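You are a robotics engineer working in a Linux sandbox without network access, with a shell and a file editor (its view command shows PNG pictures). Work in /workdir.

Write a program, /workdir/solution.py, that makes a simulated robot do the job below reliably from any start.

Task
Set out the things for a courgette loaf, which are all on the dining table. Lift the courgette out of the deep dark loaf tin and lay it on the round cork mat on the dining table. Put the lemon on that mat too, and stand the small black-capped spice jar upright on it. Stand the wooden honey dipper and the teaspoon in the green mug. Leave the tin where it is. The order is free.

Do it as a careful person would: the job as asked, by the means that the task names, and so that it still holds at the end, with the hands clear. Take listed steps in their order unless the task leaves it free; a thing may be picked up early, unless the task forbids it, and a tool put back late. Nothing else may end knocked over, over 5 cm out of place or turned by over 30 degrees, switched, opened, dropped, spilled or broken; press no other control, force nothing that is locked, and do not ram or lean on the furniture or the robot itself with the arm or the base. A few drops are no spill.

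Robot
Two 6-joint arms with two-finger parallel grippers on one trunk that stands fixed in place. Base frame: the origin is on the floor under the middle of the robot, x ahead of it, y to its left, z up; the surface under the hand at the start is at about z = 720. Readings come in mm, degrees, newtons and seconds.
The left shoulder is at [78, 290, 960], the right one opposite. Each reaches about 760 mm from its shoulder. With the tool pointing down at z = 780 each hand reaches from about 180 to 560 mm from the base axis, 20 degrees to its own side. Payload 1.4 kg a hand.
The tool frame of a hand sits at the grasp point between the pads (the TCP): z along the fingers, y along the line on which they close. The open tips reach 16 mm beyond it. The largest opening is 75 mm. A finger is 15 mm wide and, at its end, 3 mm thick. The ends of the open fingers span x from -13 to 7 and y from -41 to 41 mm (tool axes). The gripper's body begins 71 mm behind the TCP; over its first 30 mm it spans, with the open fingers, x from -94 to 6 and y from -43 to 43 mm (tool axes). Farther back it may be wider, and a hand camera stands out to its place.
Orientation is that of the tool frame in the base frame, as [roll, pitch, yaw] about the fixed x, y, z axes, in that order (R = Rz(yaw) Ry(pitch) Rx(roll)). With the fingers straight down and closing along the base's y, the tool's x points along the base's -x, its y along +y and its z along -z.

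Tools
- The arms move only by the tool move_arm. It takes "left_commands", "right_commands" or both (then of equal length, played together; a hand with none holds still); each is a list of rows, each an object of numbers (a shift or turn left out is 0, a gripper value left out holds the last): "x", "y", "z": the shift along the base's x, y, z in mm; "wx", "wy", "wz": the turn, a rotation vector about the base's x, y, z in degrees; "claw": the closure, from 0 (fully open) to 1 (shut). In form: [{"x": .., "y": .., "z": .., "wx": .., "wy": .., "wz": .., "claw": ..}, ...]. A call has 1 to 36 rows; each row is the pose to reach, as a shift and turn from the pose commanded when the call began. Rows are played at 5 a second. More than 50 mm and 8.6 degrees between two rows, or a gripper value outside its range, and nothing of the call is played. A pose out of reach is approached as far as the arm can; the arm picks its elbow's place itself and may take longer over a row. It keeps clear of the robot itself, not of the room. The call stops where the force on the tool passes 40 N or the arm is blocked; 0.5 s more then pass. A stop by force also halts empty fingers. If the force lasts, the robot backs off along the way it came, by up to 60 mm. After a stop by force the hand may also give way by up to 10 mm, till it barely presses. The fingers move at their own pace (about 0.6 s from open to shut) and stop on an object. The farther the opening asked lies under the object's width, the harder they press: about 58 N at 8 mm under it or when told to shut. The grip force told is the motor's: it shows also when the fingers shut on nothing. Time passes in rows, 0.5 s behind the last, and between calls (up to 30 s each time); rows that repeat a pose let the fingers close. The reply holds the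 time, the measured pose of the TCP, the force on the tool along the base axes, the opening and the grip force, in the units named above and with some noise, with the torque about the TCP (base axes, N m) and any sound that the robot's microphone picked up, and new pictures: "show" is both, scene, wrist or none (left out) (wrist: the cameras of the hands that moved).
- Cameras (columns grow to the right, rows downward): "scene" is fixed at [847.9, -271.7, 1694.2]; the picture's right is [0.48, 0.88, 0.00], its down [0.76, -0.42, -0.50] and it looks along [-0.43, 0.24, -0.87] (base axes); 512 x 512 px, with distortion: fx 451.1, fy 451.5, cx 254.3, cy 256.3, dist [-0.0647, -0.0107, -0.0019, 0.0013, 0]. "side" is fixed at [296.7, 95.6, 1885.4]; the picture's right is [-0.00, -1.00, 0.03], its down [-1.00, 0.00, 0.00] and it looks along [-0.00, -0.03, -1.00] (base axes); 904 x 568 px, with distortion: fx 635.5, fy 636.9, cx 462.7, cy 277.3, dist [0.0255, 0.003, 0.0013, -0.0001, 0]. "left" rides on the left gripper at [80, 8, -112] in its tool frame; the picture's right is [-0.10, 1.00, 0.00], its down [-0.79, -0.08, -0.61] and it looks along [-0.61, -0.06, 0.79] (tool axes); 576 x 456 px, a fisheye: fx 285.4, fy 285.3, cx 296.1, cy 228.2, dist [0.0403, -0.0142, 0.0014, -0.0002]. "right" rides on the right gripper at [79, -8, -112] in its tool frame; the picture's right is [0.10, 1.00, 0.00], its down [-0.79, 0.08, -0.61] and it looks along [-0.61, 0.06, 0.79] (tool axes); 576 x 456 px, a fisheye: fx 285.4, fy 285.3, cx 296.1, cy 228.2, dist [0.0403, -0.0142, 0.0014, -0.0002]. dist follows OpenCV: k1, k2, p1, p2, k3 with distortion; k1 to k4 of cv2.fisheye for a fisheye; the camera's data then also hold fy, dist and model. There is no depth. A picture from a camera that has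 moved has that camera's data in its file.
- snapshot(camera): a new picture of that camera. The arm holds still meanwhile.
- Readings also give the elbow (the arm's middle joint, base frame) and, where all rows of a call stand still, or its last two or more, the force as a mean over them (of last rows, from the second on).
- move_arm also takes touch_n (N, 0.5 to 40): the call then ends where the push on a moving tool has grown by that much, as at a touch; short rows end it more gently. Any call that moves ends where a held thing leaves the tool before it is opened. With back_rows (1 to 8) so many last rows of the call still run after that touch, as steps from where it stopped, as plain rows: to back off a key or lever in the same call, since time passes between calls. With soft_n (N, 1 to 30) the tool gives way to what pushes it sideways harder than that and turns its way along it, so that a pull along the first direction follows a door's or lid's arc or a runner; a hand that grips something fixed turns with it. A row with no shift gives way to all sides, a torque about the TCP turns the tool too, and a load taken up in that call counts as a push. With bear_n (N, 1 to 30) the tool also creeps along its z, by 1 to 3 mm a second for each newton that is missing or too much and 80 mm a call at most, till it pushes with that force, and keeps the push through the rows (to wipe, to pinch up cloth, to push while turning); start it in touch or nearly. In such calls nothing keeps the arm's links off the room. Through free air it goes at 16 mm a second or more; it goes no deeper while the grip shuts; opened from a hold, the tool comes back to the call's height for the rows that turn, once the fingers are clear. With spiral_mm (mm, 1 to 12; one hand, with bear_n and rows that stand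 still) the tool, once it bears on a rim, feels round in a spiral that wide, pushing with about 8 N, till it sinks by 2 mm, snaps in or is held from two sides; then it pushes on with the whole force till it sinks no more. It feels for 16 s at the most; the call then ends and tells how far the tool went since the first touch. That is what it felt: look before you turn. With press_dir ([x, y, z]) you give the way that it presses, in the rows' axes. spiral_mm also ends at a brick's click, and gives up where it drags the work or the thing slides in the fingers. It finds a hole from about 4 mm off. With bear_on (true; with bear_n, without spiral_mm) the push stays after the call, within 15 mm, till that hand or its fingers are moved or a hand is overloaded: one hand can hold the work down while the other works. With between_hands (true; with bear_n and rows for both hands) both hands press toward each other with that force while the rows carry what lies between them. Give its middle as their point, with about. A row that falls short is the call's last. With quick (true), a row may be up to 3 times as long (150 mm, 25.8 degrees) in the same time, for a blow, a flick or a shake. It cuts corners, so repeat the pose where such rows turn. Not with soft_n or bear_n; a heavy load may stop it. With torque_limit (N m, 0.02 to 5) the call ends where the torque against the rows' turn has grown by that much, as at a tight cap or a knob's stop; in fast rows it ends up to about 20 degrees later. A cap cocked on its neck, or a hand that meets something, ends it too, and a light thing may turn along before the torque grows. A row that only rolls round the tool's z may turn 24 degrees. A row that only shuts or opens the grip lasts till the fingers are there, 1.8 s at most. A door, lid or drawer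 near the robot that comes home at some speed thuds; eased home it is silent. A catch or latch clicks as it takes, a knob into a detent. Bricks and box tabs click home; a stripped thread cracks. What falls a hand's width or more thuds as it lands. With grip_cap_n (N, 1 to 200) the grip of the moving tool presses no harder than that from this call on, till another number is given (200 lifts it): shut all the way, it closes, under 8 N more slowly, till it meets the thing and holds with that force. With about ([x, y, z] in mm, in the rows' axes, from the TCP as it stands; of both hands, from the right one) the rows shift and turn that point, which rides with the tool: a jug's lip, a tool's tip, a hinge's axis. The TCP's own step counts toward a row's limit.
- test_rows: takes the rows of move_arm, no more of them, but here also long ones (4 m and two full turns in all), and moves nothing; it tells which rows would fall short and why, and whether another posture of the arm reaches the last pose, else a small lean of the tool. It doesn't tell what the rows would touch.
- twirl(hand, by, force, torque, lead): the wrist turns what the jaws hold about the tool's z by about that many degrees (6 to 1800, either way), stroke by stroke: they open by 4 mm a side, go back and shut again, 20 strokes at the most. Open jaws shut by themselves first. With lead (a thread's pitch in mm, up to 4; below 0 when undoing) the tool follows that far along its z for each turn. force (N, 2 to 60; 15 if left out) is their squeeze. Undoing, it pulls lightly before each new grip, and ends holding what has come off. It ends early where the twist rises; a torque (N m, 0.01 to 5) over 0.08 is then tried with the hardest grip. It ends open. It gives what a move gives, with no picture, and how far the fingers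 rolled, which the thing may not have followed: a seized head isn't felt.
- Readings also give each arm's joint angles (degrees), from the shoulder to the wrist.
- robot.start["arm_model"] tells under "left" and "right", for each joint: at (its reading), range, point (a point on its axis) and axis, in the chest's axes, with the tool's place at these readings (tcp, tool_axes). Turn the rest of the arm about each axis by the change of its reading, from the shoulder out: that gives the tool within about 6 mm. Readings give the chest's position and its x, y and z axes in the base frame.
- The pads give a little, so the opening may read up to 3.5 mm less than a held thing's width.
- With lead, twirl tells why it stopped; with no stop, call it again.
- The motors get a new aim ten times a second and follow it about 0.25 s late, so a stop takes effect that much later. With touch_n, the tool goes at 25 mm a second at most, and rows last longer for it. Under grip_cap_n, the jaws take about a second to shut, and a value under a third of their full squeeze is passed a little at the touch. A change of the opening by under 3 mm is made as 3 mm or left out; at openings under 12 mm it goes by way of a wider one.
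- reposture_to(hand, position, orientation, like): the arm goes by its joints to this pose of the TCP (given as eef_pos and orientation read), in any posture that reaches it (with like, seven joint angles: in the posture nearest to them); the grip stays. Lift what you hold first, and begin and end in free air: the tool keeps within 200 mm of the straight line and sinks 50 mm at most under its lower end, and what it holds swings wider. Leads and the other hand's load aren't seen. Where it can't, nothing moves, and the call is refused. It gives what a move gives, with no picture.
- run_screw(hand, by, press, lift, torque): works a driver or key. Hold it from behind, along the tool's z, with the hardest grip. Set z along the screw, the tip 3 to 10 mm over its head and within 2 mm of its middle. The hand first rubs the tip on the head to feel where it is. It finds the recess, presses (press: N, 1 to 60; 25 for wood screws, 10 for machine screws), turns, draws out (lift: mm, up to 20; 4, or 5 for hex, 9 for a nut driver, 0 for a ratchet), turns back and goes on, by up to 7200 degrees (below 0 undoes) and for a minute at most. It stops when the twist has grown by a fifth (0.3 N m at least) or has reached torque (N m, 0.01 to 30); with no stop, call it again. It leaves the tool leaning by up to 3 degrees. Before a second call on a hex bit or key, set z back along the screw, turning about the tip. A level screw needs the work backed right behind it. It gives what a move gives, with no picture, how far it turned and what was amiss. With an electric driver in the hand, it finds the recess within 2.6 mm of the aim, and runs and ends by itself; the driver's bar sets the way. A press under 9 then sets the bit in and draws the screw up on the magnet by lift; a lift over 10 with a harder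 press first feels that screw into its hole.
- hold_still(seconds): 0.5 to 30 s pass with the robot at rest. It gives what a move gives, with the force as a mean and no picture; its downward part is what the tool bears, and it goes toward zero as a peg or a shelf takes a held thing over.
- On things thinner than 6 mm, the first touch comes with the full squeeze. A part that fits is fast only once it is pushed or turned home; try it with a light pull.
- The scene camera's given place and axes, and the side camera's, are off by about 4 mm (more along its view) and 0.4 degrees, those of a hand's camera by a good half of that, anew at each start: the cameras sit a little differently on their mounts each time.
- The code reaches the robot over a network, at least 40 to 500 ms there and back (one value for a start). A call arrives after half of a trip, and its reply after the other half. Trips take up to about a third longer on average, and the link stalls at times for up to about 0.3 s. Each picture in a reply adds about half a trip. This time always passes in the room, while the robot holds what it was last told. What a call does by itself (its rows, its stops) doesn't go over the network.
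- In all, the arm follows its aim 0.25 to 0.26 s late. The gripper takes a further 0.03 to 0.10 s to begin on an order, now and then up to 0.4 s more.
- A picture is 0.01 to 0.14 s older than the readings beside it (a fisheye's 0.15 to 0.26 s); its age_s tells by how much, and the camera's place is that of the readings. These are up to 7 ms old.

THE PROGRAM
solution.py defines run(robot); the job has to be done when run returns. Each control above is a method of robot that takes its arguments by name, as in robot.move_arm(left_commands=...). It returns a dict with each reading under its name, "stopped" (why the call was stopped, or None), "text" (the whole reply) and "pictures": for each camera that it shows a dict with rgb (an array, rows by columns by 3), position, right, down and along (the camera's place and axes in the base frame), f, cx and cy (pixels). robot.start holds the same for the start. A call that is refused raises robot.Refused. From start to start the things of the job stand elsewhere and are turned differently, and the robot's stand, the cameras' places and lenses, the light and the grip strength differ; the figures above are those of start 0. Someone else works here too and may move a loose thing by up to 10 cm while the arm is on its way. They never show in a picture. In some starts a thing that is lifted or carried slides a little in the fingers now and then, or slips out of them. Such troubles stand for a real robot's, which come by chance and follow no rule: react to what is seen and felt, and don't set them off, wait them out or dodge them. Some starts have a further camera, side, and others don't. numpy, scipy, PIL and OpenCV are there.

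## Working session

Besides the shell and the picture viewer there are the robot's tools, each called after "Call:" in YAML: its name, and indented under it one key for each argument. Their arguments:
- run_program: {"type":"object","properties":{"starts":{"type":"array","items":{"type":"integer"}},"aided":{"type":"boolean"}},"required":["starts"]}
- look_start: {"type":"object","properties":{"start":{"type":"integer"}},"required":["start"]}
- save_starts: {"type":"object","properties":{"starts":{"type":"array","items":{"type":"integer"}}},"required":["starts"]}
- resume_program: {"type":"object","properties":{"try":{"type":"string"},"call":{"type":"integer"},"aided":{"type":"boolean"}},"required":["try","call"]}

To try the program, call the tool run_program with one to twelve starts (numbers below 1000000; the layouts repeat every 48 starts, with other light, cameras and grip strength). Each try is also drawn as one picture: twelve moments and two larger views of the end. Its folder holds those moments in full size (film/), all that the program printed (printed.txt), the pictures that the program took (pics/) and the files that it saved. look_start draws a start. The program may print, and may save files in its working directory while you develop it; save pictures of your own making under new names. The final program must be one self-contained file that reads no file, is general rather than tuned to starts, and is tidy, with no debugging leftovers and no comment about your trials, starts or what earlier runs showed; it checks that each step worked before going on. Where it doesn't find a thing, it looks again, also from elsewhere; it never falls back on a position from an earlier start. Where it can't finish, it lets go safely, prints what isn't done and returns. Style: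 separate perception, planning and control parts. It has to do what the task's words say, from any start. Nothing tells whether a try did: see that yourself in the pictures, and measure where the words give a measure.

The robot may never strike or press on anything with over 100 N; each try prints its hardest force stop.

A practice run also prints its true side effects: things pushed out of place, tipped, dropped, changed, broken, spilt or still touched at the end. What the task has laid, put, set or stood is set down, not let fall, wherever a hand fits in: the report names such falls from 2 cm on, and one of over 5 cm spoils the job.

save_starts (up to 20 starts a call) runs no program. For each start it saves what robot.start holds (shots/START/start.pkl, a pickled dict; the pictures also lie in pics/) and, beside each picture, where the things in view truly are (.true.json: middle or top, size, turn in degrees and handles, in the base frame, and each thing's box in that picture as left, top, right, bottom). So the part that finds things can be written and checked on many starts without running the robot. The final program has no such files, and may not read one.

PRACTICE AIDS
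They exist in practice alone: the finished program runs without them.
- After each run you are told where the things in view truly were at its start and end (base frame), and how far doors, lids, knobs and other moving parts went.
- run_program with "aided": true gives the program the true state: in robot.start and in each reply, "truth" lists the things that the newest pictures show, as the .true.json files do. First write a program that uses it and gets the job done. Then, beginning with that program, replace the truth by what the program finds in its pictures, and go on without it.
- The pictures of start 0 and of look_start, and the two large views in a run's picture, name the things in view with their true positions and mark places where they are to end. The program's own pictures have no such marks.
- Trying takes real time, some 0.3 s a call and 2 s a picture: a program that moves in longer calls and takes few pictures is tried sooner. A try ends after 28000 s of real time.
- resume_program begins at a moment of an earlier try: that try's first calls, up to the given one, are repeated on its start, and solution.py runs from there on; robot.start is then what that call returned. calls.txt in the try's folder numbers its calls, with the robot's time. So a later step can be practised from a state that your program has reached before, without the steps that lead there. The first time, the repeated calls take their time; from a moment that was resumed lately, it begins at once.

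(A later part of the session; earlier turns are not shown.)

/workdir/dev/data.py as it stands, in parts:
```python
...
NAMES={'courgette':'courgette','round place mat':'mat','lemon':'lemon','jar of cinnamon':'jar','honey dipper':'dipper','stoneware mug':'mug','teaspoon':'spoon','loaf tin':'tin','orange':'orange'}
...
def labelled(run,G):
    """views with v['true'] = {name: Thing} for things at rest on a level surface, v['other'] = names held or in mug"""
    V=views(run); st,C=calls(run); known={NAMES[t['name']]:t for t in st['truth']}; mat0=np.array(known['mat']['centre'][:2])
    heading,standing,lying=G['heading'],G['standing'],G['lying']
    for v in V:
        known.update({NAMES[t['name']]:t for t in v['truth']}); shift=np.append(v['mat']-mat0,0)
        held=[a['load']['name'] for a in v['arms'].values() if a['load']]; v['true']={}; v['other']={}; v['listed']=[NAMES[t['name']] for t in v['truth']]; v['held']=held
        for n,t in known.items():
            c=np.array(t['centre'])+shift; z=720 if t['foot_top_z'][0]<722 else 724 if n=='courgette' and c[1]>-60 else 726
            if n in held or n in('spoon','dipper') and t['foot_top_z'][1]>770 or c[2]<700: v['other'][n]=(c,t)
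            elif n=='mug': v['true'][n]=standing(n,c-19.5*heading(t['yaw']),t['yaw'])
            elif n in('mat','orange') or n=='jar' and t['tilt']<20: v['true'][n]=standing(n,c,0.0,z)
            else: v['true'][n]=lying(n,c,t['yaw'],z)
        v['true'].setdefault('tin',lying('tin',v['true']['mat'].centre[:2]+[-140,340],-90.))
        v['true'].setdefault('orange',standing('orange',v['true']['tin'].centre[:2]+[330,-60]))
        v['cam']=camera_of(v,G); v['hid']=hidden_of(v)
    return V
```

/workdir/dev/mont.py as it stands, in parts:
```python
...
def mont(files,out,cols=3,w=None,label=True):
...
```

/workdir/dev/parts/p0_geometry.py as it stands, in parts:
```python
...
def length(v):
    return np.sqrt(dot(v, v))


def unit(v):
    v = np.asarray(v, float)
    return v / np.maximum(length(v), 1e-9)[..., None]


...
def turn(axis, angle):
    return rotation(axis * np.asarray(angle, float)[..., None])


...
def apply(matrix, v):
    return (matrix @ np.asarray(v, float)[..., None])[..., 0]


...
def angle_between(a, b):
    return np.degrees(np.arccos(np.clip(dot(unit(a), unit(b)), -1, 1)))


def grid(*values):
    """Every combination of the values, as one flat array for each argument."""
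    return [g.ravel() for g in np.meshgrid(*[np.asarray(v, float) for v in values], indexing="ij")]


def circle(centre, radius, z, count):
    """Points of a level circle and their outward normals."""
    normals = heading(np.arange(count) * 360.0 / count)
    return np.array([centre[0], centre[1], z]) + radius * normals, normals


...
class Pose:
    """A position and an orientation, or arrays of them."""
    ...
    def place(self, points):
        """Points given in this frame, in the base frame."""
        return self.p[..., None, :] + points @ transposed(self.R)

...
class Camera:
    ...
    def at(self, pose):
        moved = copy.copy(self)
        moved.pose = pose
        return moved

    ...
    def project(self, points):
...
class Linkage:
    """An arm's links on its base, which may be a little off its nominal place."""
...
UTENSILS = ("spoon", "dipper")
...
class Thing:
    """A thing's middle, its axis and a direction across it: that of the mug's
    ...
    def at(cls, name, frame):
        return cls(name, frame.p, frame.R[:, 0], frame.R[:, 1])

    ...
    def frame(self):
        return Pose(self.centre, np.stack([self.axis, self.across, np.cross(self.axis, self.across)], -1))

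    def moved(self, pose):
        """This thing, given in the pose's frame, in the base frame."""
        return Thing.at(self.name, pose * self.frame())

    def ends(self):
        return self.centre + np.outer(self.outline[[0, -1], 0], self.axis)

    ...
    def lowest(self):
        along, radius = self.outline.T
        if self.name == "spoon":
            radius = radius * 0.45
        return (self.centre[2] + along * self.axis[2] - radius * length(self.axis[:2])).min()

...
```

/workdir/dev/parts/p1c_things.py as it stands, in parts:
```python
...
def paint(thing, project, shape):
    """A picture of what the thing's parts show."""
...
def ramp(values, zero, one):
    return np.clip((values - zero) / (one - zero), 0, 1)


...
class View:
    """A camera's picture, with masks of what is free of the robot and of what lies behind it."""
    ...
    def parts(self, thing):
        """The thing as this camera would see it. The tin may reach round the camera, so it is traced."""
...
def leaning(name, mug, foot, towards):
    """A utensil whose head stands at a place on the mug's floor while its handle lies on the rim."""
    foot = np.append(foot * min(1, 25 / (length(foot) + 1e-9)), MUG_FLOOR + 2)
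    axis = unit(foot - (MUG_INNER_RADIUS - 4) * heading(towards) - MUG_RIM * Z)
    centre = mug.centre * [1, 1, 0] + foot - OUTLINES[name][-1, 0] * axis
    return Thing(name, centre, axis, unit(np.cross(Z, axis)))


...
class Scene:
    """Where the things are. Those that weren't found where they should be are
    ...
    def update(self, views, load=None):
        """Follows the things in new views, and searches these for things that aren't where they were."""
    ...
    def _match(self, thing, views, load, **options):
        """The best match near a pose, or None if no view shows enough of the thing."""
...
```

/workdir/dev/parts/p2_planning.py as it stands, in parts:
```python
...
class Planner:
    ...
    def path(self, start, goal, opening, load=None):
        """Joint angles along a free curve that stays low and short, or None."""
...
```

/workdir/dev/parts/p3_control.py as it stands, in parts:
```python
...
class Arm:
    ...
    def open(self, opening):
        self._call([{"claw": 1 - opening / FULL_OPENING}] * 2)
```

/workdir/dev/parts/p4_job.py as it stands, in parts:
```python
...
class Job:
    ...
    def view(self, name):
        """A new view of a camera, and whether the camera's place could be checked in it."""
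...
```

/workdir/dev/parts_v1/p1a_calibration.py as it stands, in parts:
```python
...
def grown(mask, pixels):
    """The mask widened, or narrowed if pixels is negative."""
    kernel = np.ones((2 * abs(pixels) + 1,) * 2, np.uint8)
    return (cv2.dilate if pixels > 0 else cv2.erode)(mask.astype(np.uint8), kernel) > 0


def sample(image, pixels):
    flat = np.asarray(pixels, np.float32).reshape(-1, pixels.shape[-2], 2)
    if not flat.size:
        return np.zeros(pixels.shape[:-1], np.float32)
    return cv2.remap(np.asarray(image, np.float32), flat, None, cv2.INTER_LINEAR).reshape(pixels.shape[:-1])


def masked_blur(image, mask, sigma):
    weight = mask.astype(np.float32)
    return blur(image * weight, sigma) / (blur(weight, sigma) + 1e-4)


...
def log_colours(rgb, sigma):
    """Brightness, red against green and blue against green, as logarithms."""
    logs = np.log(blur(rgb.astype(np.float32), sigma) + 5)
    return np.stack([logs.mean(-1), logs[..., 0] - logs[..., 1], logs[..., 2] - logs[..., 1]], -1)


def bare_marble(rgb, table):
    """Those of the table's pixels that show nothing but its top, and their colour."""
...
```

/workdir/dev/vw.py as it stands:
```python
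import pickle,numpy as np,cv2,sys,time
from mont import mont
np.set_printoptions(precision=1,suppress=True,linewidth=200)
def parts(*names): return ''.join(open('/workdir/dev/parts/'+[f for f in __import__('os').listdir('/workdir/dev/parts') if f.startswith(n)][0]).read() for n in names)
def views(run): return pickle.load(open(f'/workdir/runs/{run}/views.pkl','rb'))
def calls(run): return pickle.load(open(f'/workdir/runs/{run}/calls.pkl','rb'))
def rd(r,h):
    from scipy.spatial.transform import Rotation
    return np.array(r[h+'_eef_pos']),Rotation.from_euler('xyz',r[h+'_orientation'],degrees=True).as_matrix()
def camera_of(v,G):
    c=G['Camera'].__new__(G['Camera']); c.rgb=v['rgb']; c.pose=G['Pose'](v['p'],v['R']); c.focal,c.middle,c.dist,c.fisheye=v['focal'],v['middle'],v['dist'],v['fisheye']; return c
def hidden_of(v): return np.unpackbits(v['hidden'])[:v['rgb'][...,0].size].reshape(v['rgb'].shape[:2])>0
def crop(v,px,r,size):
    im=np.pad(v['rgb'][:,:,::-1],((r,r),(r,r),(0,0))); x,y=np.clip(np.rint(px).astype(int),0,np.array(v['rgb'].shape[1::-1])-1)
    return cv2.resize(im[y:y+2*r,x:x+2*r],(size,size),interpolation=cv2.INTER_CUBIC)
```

View /workdir/dev/a.png

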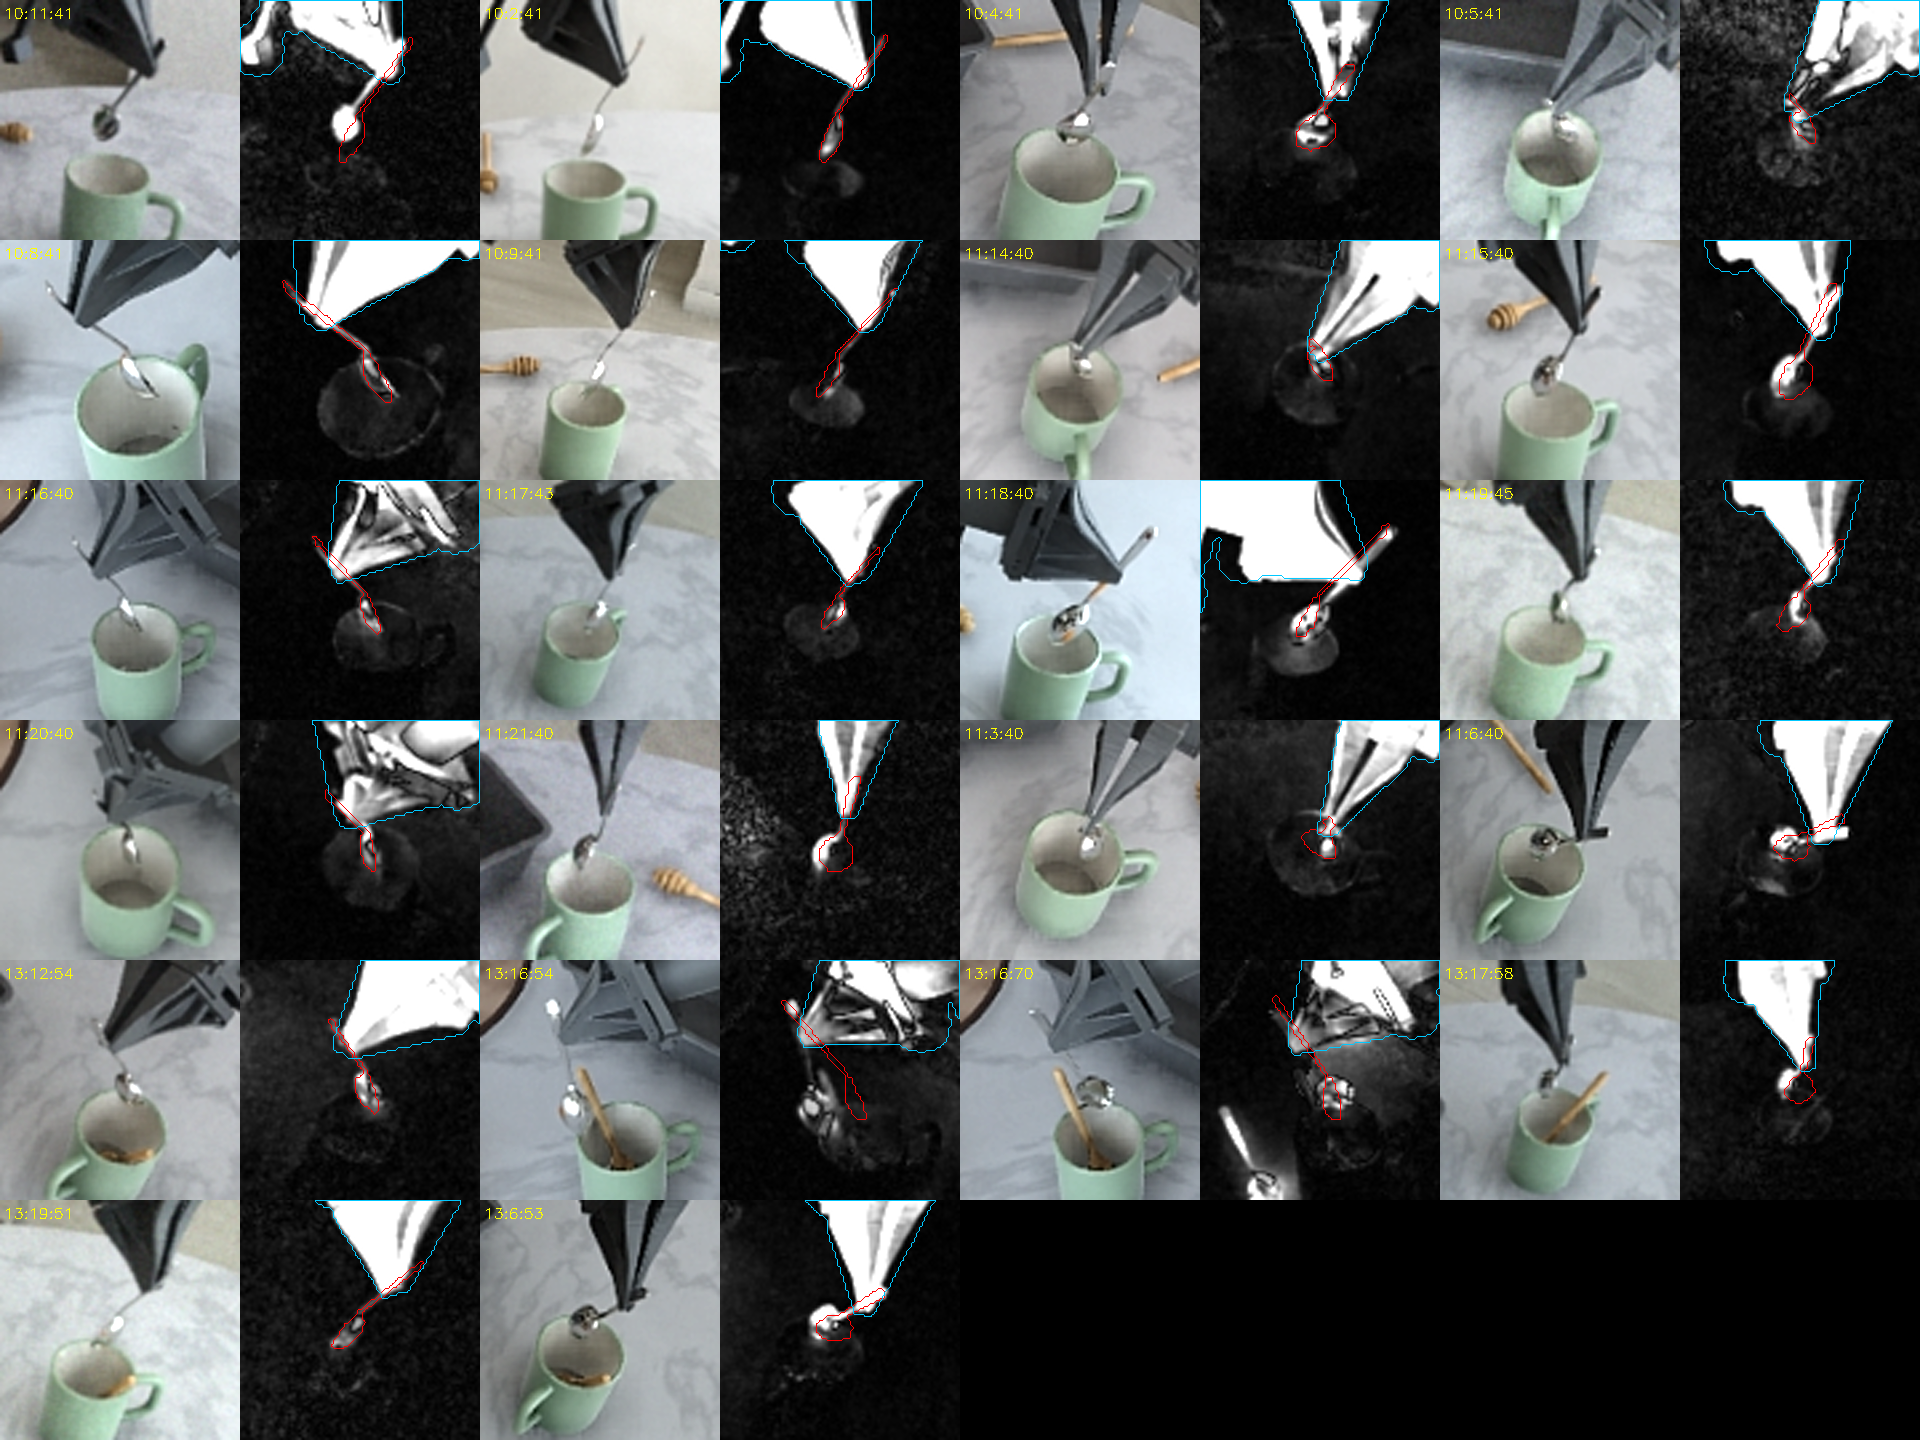

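```bash
cd /workdir/dev; cat > t54.py <<'E'
# cache the cases for the load fit
from data import *
exec(parts('p0','p1a','p1b','p1c_th'))
cases=[]
for d in sorted(glob.glob('/workdir/runs/01[0134]_*')):
    run=os.path.basename(d)
    if not os.path.exists(d+'/views.pkl'): continue
    V=views(run); st,C=calls(run); back=None; mat0=np.array([t for t in st['truth'] if 'mat' in t['name']][0]['centre'][:2]); last={}
    for i,v in enumerate(V):
        if v['name']!='scene':
            last.update(v['things']); continue
        cam=camera_of(v,globals()); hid=hidden_of(v); col=log_colours(v['rgb'],0.6).astype(np.float32)
        held=[(Thing(**a['load']),Linkage(s,a['base']).tool(a['q'])) for s,a in v['arms'].items() if a['load']]
        cover=hid.copy()
        if held:
            load,tool=held[0]; th=load.moved(tool); P=paint(th,cam.project,hid.shape); cover|=grown(P>0,18)
            if load.name in last and back is not None:
                back[grown(paint(Thing(**last.pop(load.name)),cam.project,hid.shape)>0,5)]=np.nan
            if load.name in UTENSILS and th.axis[2]<-.5:
                t=[t for t in v['truth'] if NAMES[t['name']]==load.name]
                cases.append(dict(tag=f"{run[1:3]}:{run.split('start')[1]}:{i}",v={k:v[k] for k in ('rgb','p','R','focal','middle','dist','fisheye','hidden')},back=back.astype(np.float16),load=vars(load),tool=(tool.p,tool.R),
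                                  true=t and np.array(t[0]['centre'])+np.append(v['mat']-mat0,0),width=[a['opening'] for a in v['arms'].values() if a['load']][0]))
        if back is None: back=np.full_like(col,np.nan)
        back[~cover]=col[~cover]
        last.update(v['things'])
print(len(cases)); pickle.dump(cases,open('loads.pkl','wb'))
E
python3 t54.py
cat > t55.py <<'E'
from data import *
exec(parts('p0','p1a','p1b','p1c_th'))
PAD=np.array([-4.,0,10])
def seat(load,tool,camera,hidden,backdrop):
    change=np.abs(log_colours(camera.rgb,0.6)-backdrop).sum(-1)
    known=~hidden&np.isfinite(change)
    change=ramp(np.nan_to_num(change),0.08,0.35).astype(np.float32)
    scale=camera.focal[0]/length(tool.p-camera.pose.p)
    def spots(radius):
        return (masked_blur(change,known,radius*scale)-masked_blur(change,known,3*radius*scale))*known
    pivot,swing,slide=grid(np.arange(-44,45,2),np.arange(-12,13,2),np.arange(-8,29,4))
    pad=load.centre-load.axis*((load.centre-PAD)@load.axis)
    axes=turn(Y,pivot)@turn(unit(np.cross(load.axis,Y)),swing)
    frames=Pose(pad+apply(axes,load.centre+np.outer(slide,load.axis)-pad),axes@load.frame().R)
    head,handle=(camera.project((tool*frames).place(np.outer(along,X))) for along in (np.arange(38,63,6),np.arange(-68,30,7)))
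    seen=sample(spots(6),head).mean(-1)+0.7*sample(spots(2),handle).mean(-1)
    prior=0.03*(np.log1p((pivot/6)**2)+(swing/6)**2+1.5*np.log1p((slide/5)**2))
    best=(seen-prior).argmax(); zero=prior.argmin()
    return Thing.at(load.name,frames[best]),(pivot[best],swing[best],slide[best]),seen[best],seen[zero],sample(known,head)[zero].mean()
cases=pickle.load(open('loads.pkl','rb')); ims=[]
for c in cases:
    v=c['v']; cam=camera_of(v,globals()); load=Thing(**c['load']); tool=Pose(*c['tool'])
    if load.name!=sys.argv[1]: continue
    t0=time.time(); new,par,s,s0,k=seat(load,tool,cam,hidden_of(v),c['back'].astype(np.float32)); dt=time.time()-t0
    a,b=load.moved(tool),new.moved(tool)
    e=lambda th:(c['true']-th.centre)@tool.R if len(c['true']) else np.zeros(3)
    print(c['tag'],'low %.0f w %.1f'%(a.lowest(),c['width']),np.array(par),'seen %.2f was %.2f known %.1f'%(s,s0,k),'err before',e(a),'after',e(b),'head moved %.0f'%length(a.ends()[1]-b.ends()[1]))
    if a.lowest()>812:
        px=cam.project(a.centre+25*a.axis); im=np.clip(crop(v,px,40,320)*1.3,0,255).astype(np.uint8)
        for th,col in ((a,(0,0,255)),(b,(0,255,0))):
            for s_ in (-70,0,30,50,70):
                q=(cam.project(th.centre+s_*th.axis)-np.rint(px)+40.5)*4; cv2.circle(im,(int(q[0]),int(q[1])),2,col,-1)
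        cv2.putText(im,c['tag'],(3,18),0,.5,(0,255,255),1); ims.append(im)
mont(ims,'a.png',6,320)
E
python3 t55.py spoon
```

```text
82
10:11:41 low 822 w 1.5 [14.  6.  0.] seen 0.62 was 0.07 known 1.0 err before [ -0.4   2.6 -11.2] after [ 0.8 -1.3 -2.1] head moved 29
10:2:41 low 824 w 6.5 [0. 0. 0.] seen 0.33 was 0.33 known 1.0 err before [-2.5  0.2 -2.5] after [-2.5  0.2 -2.5] head moved 0
10:4:41 low 816 w 6.9 [ 2. -2.  0.] seen 0.50 was 0.42 known 1.0 err before [-2.7  0.4 -1.7] after [-2.9  1.6 -0.5] head moved 5
10:5:41 low 823 w 7.2 [-4.  0.  0.] seen 0.41 was 0.35 known 1.0 err before [10.5 -2.8  0.6] after [10.7 -2.8 -2.1] head moved 8
10:8:41 low 821 w 7.0 [ 2. -6.  0.] seen 0.25 was 0.18 known 1.0 err before [ 0.2  0.7 -2.5] after [ 0.2  4.8 -1.1] head moved 12
10:9:41 low 819 w 6.8 [-6. -2.  0.] seen 0.18 was 0.08 known 1.0 err before [1.  2.  2.5] after [ 2.7  3.1 -0.2] head moved 11
11:14:40 low 815 w 6.2 [0. 0. 0.] seen 0.30 was 0.30 known 1.0 err before [ 0.1 -0.8 -1.1] after [ 0.1 -0.8 -1.1] head moved 0
11:14:42 low 776 w 6.2 [12.  6.  0.] seen 0.37 was 0.12 known 0.6 err before [ 0.1 -0.8 -0.3] after [ 1.1 -4.2  6.3] head moved 24
11:15:40 low 822 w 1.6 [ 4. -4.  0.] seen 0.53 was 0.28 known 1.0 err before [-3.2 -4.8  1.5] after [-3.5 -2.8  3.4] head moved 10
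11:15:42 low 780 w 1.6 [ 2. -6.  0.] seen 0.51 was 0.24 known 1.0 err before [ 0.3 -7.1  0.9] after [ 0.3 -4.4  1.8] head moved 11
11:16:40 low 814 w 6.8 [-2.  2.  0.] seen 0.32 was 0.27 known 1.0 err before [ 0.9 -1.4  0.4] after [ 1.1 -2.4 -0.6] head moved 5
11:16:42 low 777 w 6.8 [16. -2.  0.] seen 0.34 was 0.07 known 1.0 err before [ 0.3 -1.3 -0.1] after [ 0.7 -0.3  8.1] head moved 28
11:17:43 low 817 w 6.5 [-2.  4.  0.] seen 0.36 was 0.28 known 1.0 err before [-2.5 -0.1  1.2] after [-1.9 -1.9  0.5] head moved 7
11:17:45 low 774 w 6.5 [ 8. -4.  0.] seen 0.39 was 0.32 known 1.0 err before [-0.9 -0.7  0.5] after [-2.4  1.   3.6] head moved 15
11:18:40 low 819 w 1.7 [-2.  0.  0.] seen 0.43 was 0.41 known 1.0 err before [-2.9 -8.2  2.4] after [-3.  -8.2  1.6] head moved 3
11:18:42 low 783 w 1.7 [4. 2. 0.] seen 0.28 was 0.25 known 1.0 err before [-0.3 -6.1  0.9] after [ 0.  -6.8  2.2] head moved 7
11:19:45 low 813 w 1.7 [6. 4. 0.] seen 0.45 was 0.34 known 1.0 err before [-0.1  2.  -0.7] after [-0.3  0.   2.3] head moved 12
11:19:47 low 773 w 1.7 [ 8. -2.  0.] seen 0.35 was 0.17 known 1.0 err before [-0.2  1.8 -0.5] after [-0.5  2.8  3.5] head moved 14
11:20:40 low 812 w 6.8 [0. 0. 0.] seen 0.24 was 0.24 known 1.0 err before [ 3.9 -0.1 -2.5] after [ 3.9 -0.1 -2.5] head moved 0
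11:20:42 low 779 w 6.8 [-2. -6.  0.] seen 0.21 was 0.13 known 1.0 err before [-0.2 -0.8  0.4] after [ 0.5  2.5 -0.5] head moved 11
11:21:40 low 821 w 1.7 [ 2. -8.  0.] seen 0.50 was 0.09 known 1.0 err before [ 0.  -4.3  2. ] after [-0.1 -0.3  3.1] head moved 14
11:21:42 low 779 w 1.7 [  8. -10.   0.] seen 0.43 was 0.08 known 1.0 err before [-0.7 -4.4 -0.5] after [-1.4  0.8  3.6] head moved 22
11:22:40 low 810 w 7.0 [ 0. -2.  0.] seen 0.30 was 0.28 known 1.0 err before [-0.3 -0.7 -0.7] after [-0.3  0.5 -0.6] head moved 4
11:22:42 low 779 w 7.0 [16. -2.  0.] seen 0.29 was 0.16 known 1.0 err before [-0.1 -0.6 -1. ] after [-3.2  0.5  7.5] head moved 29
11:3:40 low 817 w 1.4 [2. 4. 0.] seen 0.40 was 0.22 known 1.0 err before [ 0.1  1.2 -1.4] after [ 0.2 -1.1 -0.3] head moved 8
11:3:42 low 778 w 1.4 [0. 2. 0.] seen 0.28 was 0.25 known 1.0 err before [-0.2  0.9 -0.6] after [-0.2 -0.2 -0.6] head moved 4
11:6:40 low 814 w 1.4 [ 4. -4.  0.] seen 0.47 was 0.30 known 1.0 err before [ 0.9 -1.3  3.8] after [1.2 0.7 5.7] head moved 10
11:6:42 low 781 w 1.4 [10.  0.  0.] seen 0.32 was 0.16 known 1.0 err before [ 0.8 -1.7 -0.9] after [ 1.8 -1.7  4. ] head moved 17
13:12:54 low 836 w 6.7 [-2.  0.  0.] seen 0.45 was 0.44 known 1.0 err before [ 4.1 -1.2 -2. ] after [ 4.4 -1.2 -1. ] head moved 3
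13:12:56 low 790 w 6.7 [-2.  2.  0.] seen 0.26 was 0.24 known 1.0 err before [ 2.4 -0.2 -0.1] after [ 2.7 -1.2  0.9] head moved 5
13:16:54 low 834 w 2.4 [-16.  -2.   0.] seen 0.31 was -0.04 known 1.0 err before [ 0.5  2.3 17.6] after [1.6 3.6 8. ] head moved 29
13:16:56 low 812 w 2.4 [-16.   0.   0.] seen 0.30 was 0.20 known 1.0 err before [-0.2  2.5 13.9] after [0.8 2.5 4.2] head moved 29
13:16:70 low 834 w 1.6 [ 4. -4.  0.] seen 0.32 was 0.25 known 1.0 err before [ 4.5 -3.3  1.3] after [ 4.5 -1.6  3.1] head moved 9
13:16:72 low 791 w 1.6 [16. -2.  0.] seen 0.45 was 0.18 known 1.0 err before [ 4.8 -3.1  0.9] after [ 5.  -2.2  8. ] head moved 27
13:17:58 low 835 w 2.3 [10. -6.  0.] seen 0.53 was -0.07 known 1.0 err before [ 1.5 -3.9 -6.3] after [ 2.4 -1.5 -2.5] head moved 19
13:17:60 low 790 w 2.3 [-4.  0.  0.] seen 0.25 was 0.19 known 1.0 err before [ 1.8 -4.7 -6. ] after [ 1.7 -4.7 -7.6] head moved 6
13:19:51 low 834 w 7.2 [ 0. -2.  0.] seen 0.31 was 0.30 known 1.0 err before [-0.5 -1.1 -0.4] after [-0.5  0.1 -0.4] head moved 4
13:19:53 low 786 w 7.2 [2. 6. 0.] seen 0.18 was 0.14 known 1.0 err before [-0.2  0.9 -0.4] after [-0.4 -2.7  0.9] head moved 12
13:6:53 low 832 w 2.1 [ 4. -4.  0.] seen 0.60 was 0.23 known 1.0 err before [ 3.8 -1.7 -3.6] after [ 4.   0.6 -1.3] head moved 10
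13:6:55 low 789 w 2.1 [8. 8. 0.] seen 0.34 was 0.15 known 1.0 err before [ 4.6 -1.6 -4. ] after [ 5.3 -6.2  0.6] head moved 20
```

View /workdir/dev/a.png

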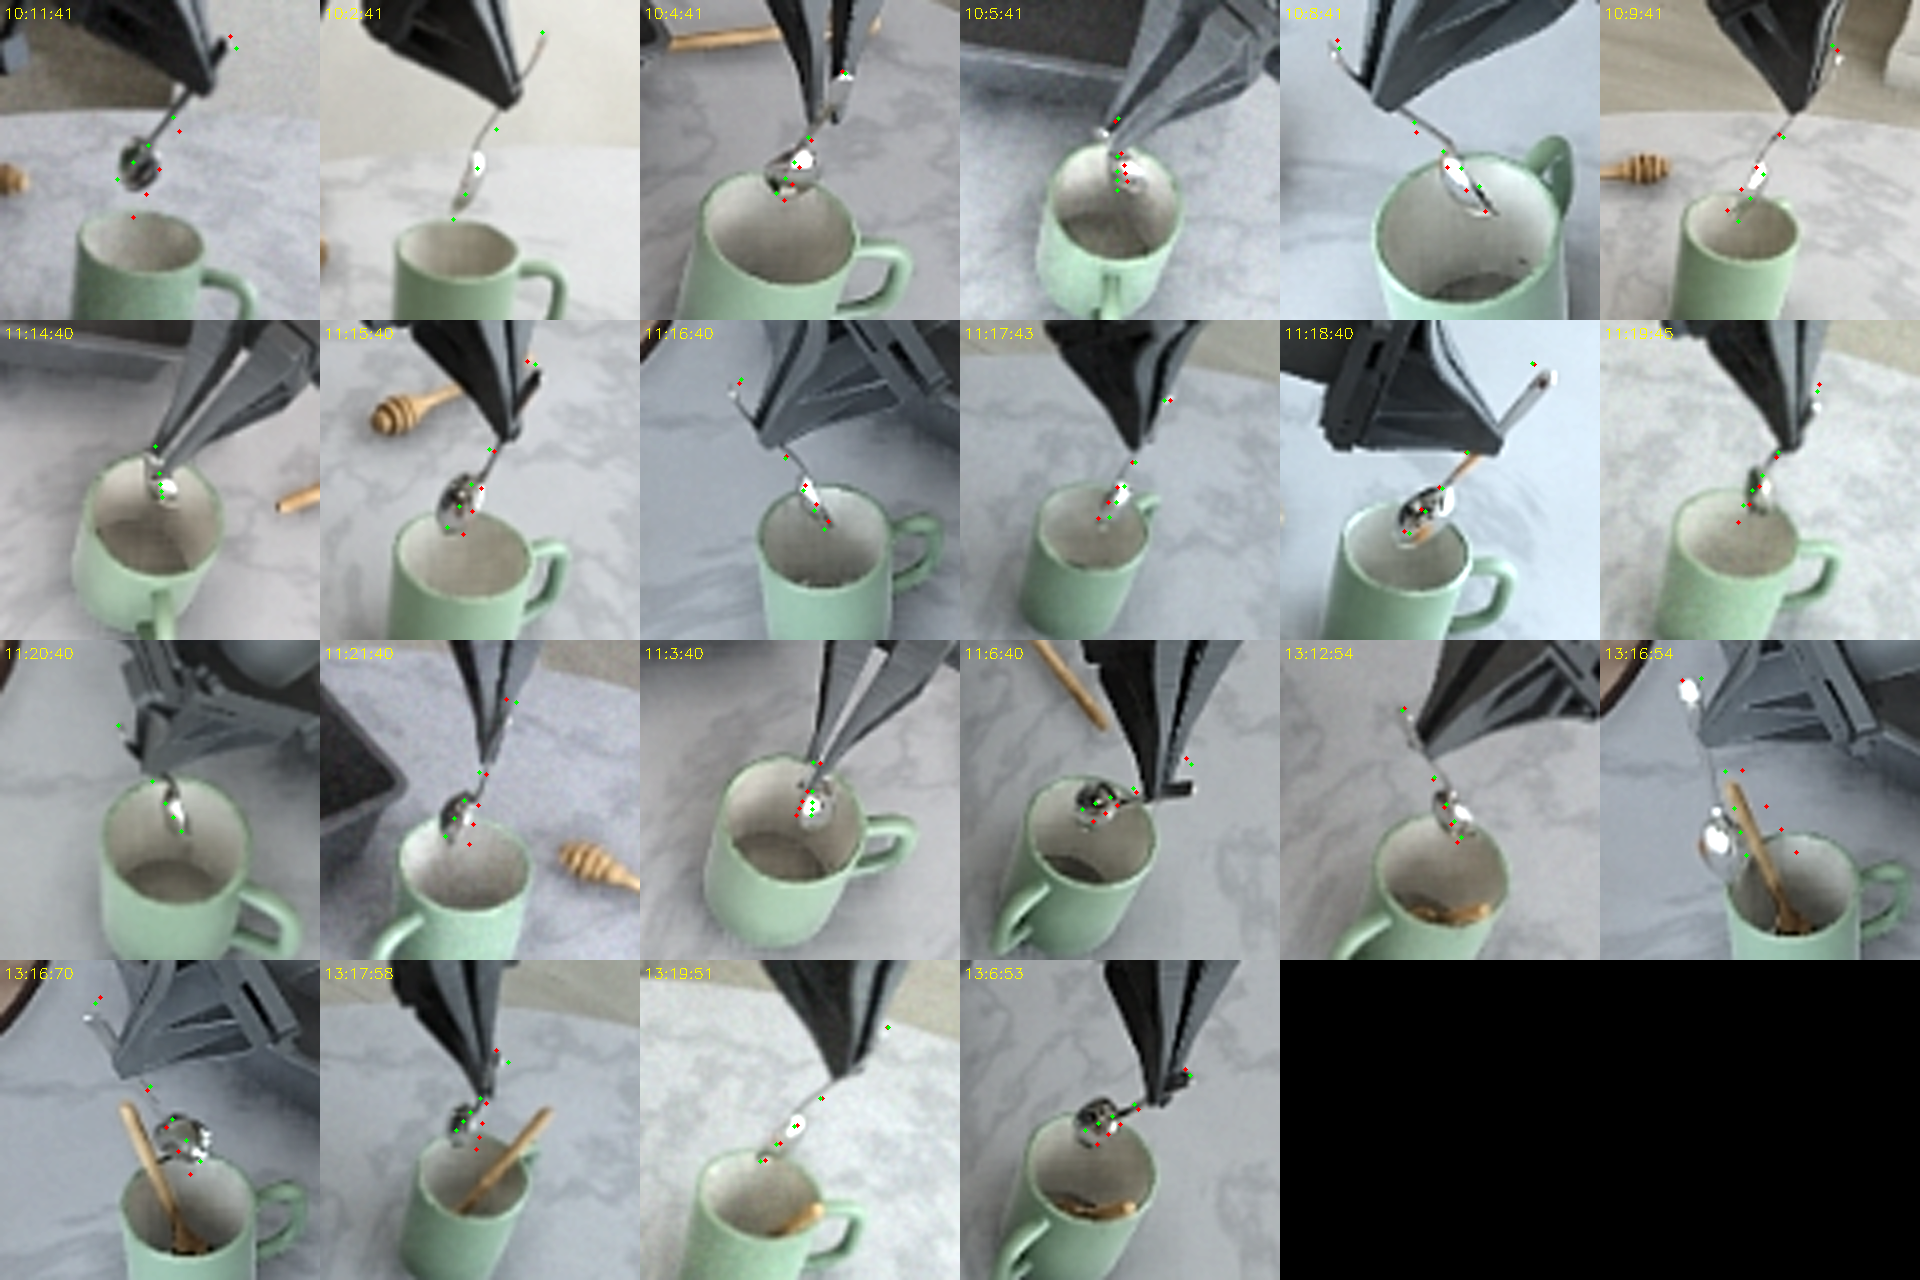

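```bash
cd /workdir/dev; python3 t55.py dipper | awk '$3>808' | cut -c1-150
cat > t56.py <<'E'
# in-mug quality with and without the utensil
from data import *
exec(parts('p0','p1a','p1b','p1c_th'))
cv2.setNumThreads(1)
class Cal:
    v=None
    def part(s,k): return s.v[k]
    def edge_room(s,xy): return s.v['table'][2]-length(xy-s.v['table'][:2])
out=[]
for d in sorted(glob.glob('/workdir/runs/01[134]_*')):
    run=os.path.basename(d)
    if not os.path.exists(d+'/views.pkl'): continue
    V=labelled(run,globals()); n=0
    for i,v in enumerate(V):
        if v['name']=='scene' or 'mug' not in v['things'] or v['held']: continue
        mug=Thing(**v['things']['mug']); ray=mug.centre+44*Z-v['p']
        if length(ray)>420: continue
        cal=Cal(); cal.v=v; sc=Scene(cal); view=View(v['name'],v['cam'],v['hid'],cal); view.white=bare_marble(v['rgb'],view.marble)[1]
        sc.things={k:Thing(**t) for k,t in v['things'].items()}; sc.doubted=set()
        inside=[k for k in UTENSILS if k in v['other'] and v['other'][k][1]['foot_top_z'][1]>800]
        if not inside or n>8: continue
        words=[]
        for name in ('dipper','spoon'):
            m=sc._match(leaning(name,mug,np.zeros(2),0.),[view],None)
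            if m is None or m.shares.max()<.4: continue
            if name in inside: sc.things[name]=m.thing
            words+=[name,'IN ' if name in inside else 'out','q %.2f sh %.2f'%(m.quality,m.shares.max())]
            if name in inside: words+=['err %.0f'%length(m.thing.centre-v['other'][name][0])]
        if words: n+=1; print(run,i,'d %.0f slope %.0f'%(length(ray),angle_between(ray,-Z)),*words,flush=True)
E
python3 t56.py
```

```text
10:1:46 low 832 w 7.0 [ 2. -2. -8.] seen 0.22 was 0.15 known 0.0 err before [ 3.4 -2.4 -2.3] after [-4.7 -1.2 -1.6] head moved 10
10:11:54 low 821 w 7.2 [0. 0. 0.] seen 0.59 was 0.59 known 1.0 err before [-1.9 -2.8  0.6] after [-1.9 -2.8  0.6] head moved 0
10:2:54 low 821 w 7.5 [0. 0. 4.] seen 0.68 was 0.65 known 1.0 err before [ 4.6  0.7 -0.7] after [ 0.7  0.7 -1.6] head moved 4
10:4:54 low 816 w 7.1 [ 2. -2.  0.] seen 0.69 was 0.67 known 1.0 err before [ 2.9 -2.5 -1.9] after [ 2.6 -1.1 -3.2] head moved 5
10:5:54 low 818 w 7.2 [-4.  0.  0.] seen 0.60 was 0.46 known 1.0 err before [ 2.8 -4.5  1. ] after [ 2.3 -4.5 -1.7] head moved 8
10:8:54 low 815 w 7.8 [ 0. -2.  0.] seen 0.84 was 0.79 known 1.0 err before [-1.9 -1.5 -3. ] after [-1.9 -0.  -3. ] head moved 4
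10:9:54 low 817 w 7.0 [0. 6. 4.] seen 0.30 was 0.07 known 0.1 err before [ 1.3 -1.3 -1. ] after [ 4.9 -6.2 -1.9] head moved 13
11:13:45 low 814 w 7.0 [-4.  0.  0.] seen 0.62 was 0.57 known 1.0 err before [-1.  -0.8  2. ] after [-0.9 -0.8 -0.1] head moved 7
11:14:51 low 811 w 7.3 [-2.  0.  0.] seen 0.60 was 0.57 known 1.0 err before [-1.3 -1.6 -1. ] after [-1.5 -1.6 -2.3] head moved 4
11:15:51 low 820 w 7.0 [-4.  0.  0.] seen 0.63 was 0.49 known 1.0 err before [ 0.5 -1.6  0. ] after [ 0.7 -1.6 -3.1] head moved 8
11:16:51 low 815 w 6.8 [ 2. -2.  0.] seen 0.48 was 0.41 known 1.0 err before [-0.4 -1.8  0.2] after [-0.7 -0.8 -0.8] head moved 5
11:17:54 low 815 w 6.9 [2. 2. 0.] seen 0.63 was 0.57 known 1.0 err before [0.3 1.4 0.4] after [-0.1  0.3 -0.6] head moved 5
11:18:51 low 823 w 7.1 [-4.  0.  0.] seen 0.67 was 0.50 known 1.0 err before [-1.2 -0.4  0.4] after [ 0.1 -0.4 -2.5] head moved 8
11:19:56 low 820 w 7.3 [ 0. -2.  0.] seen 0.61 was 0.60 known 1.0 err before [ 1.9  1.2 -0.5] after [ 2.   2.4 -0.5] head moved 4
11:20:51 low 816 w 6.8 [0. 0. 0.] seen 0.68 was 0.68 known 1.0 err before [-0.3 -0.5 -3.7] after [-0.3 -0.5 -3.7] head moved 0
11:21:51 low 814 w 7.0 [-2.  0.  0.] seen 0.63 was 0.60 known 1.0 err before [-1.1 -1.1 -0.7] after [-1.3 -1.1 -1.8] head moved 4
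11:22:51 low 814 w 7.8 [4. 0. 0.] seen 0.66 was 0.48 known 1.0 err before [0.3 0.1 1.6] after [-0.5  0.1 -1.6] head moved 8
11:6:51 low 821 w 7.3 [-4. -2.  0.] seen 0.58 was 0.45 known 1.0 err before [-0.7 -2.1  3.4] after [ 0.1 -0.7  0.7] head moved 9
13:12:43 low 834 w 7.0 [0. 2. 0.] seen 0.62 was 0.61 known 1.0 err before [-2.7  0.1 -0.6] after [-2.7 -1.2 -0.6] head moved 4
13:16:43 low 835 w 6.8 [ 4. -2.  0.] seen 0.56 was 0.40 known 1.0 err before [ 1.1 -2.8 -1. ] after [ 0.8 -1.9 -2.6] head moved 7
13:17:40 low 841 w 7.6 [0. 0. 0.] seen 0.05 was 0.05 known 0.0 err before [-3.9 -1.6 -0.4] after [-3.9 -1.6 -0.4] head moved 0
13:19:40 low 835 w 7.8 [ 0. -2.  0.] seen 0.67 was 0.66 known 1.0 err before [ 2.5  0.2 -4.2] after [ 2.5  1.4 -4.2] head moved 4
13:6:40 low 836 w 7.3 [-2.  0.  0.] seen 0.63 was 0.63 known 1.0 err before [-0.5  1.8 -2.5] after [-0.4  1.8 -3.7] head moved 4
011_start16 60 d 191 slope 27 dipper IN  q 0.84 sh 0.72 err 10
011_start17 57 d 221 slope 21 dipper IN  q 0.46 sh 0.75 err 10 spoon IN  q 0.73 sh 0.53 err 13
011_start22 54 d 232 slope 27 dipper IN  q 0.82 sh 0.64 err 9
013_start12 46 d 248 slope 12 dipper IN  q 0.91 sh 0.91 err 4
013_start12 57 d 253 slope 20 dipper IN  q 0.88 sh 0.62 err 9
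013_start12 62 d 248 slope 46 dipper IN  q 0.77 sh 0.58 err 14
013_start12 64 d 210 slope 31 dipper IN  q 0.67 sh 0.80 err 19
013_start12 89 d 253 slope 19 dipper IN  q 0.82 sh 0.65 err 10
013_start12 94 d 249 slope 46 dipper IN  q 0.45 sh 0.41 err 11
013_start12 96 d 213 slope 31 dipper IN  q 0.65 sh 0.83 err 20
013_start12 121 d 252 slope 20 dipper IN  q 0.83 sh 0.64 err 11
013_start12 126 d 250 slope 45 dipper IN  q 0.76 sh 0.58 err 14
013_start16 46 d 250 slope 18 dipper IN  q 0.85 sh 0.90 err 5
013_start16 57 d 247 slope 9 dipper IN  q 0.87 sh 0.87 err 4 spoon out q 0.47 sh 0.40
013_start16 62 d 253 slope 19 dipper IN  q 0.71 sh 0.84 err 5
013_start16 64 d 121 slope 25 dipper IN  q 0.56 sh 0.48 err 37
013_start16 73 d 250 slope 8 dipper IN  q 0.69 sh 0.91 err 5 spoon IN  q 0.25 sh 0.75 err 7
013_start16 75 d 243 slope 42 dipper IN  q 0.60 sh 0.42 err 10
013_start16 80 d 215 slope 31 dipper IN  q 0.64 sh 0.75 err 15 spoon IN  q 0.74 sh 0.55 err 8
013_start16 94 d 215 slope 37 spoon IN  q 0.48 sh 0.53 err 4
013_start16 105 d 251 slope 16 dipper IN  q 0.66 sh 0.60 err 5 spoon IN  q 0.59 sh 0.63 err 3
013_start17 43 d 255 slope 4 dipper IN  q 0.90 sh 0.80 err 3
013_start17 61 d 254 slope 6 dipper IN  q 0.69 sh 0.91 err 4
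013_start17 63 d 246 slope 27 dipper IN  q 0.55 sh 0.87 err 4 spoon IN  q 1.13 sh 0.45 err 3
013_start19 43 d 248 slope 5 dipper IN  q 0.86 sh 0.90 err 6
013_start19 54 d 249 slope 3 dipper IN  q 0.66 sh 0.89 err 6
013_start6 43 d 253 slope 7 dipper IN  q 0.85 sh 0.88 err 4
013_start6 45 d 241 slope 28 dipper IN  q 0.71 sh 0.88 err 6
013_start6 56 d 252 slope 6 dipper IN  q 0.77 sh 0.85 err 4
013_start6 58 d 247 slope 30 dipper IN  q 0.78 sh 0.86 err 3
013_start6 61 d 244 slope 46 dipper IN  q 0.82 sh 0.73 err 7
013_start6 63 d 189 slope 25 dipper IN  q 0.77 sh 0.93 err 4
013_start6 77 d 200 slope 38 spoon IN  q 1.10 sh 0.47 err 7
013_start6 88 d 250 slope 4 dipper IN  q 0.81 sh 0.84 err 4 spoon IN  q 0.64 sh 0.46 err 41
013_start6 90 d 245 slope 30 dipper IN  q 0.61 sh 0.89 err 5
```

```bash
cd /workdir/dev; cat > t57.py <<'E'
from data import *
exec(parts('p0'))
ims=[]
for spec in sys.argv[1:]:
    r,s,i=spec.split(':'); v=views(f'0{r}_start{s}')[int(i)]; cam=camera_of(v,globals()); mug=Thing(**v['things']['mug'])
    c=mug.centre+44*Z; rad=int(95*cam.focal[0]/length(c-v['p']))
    im=np.clip(crop(v,cam.project(c),rad,320)*1.2,0,255).astype(np.uint8); cv2.putText(im,spec,(3,18),0,.5,(0,255,255),1); ims.append(im)
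mont(ims,'a.png',6,320)
E
python3 t57.py 13:12:57 13:12:62 13:12:64 13:12:58 13:16:73 13:16:75 13:16:80 13:16:74 13:17:61 13:17:63 13:17:62 13:19:54 13:19:55 13:6:56 13:6:58 13:6:61 13:6:63 13:6:57
```

```text
(no output)
```

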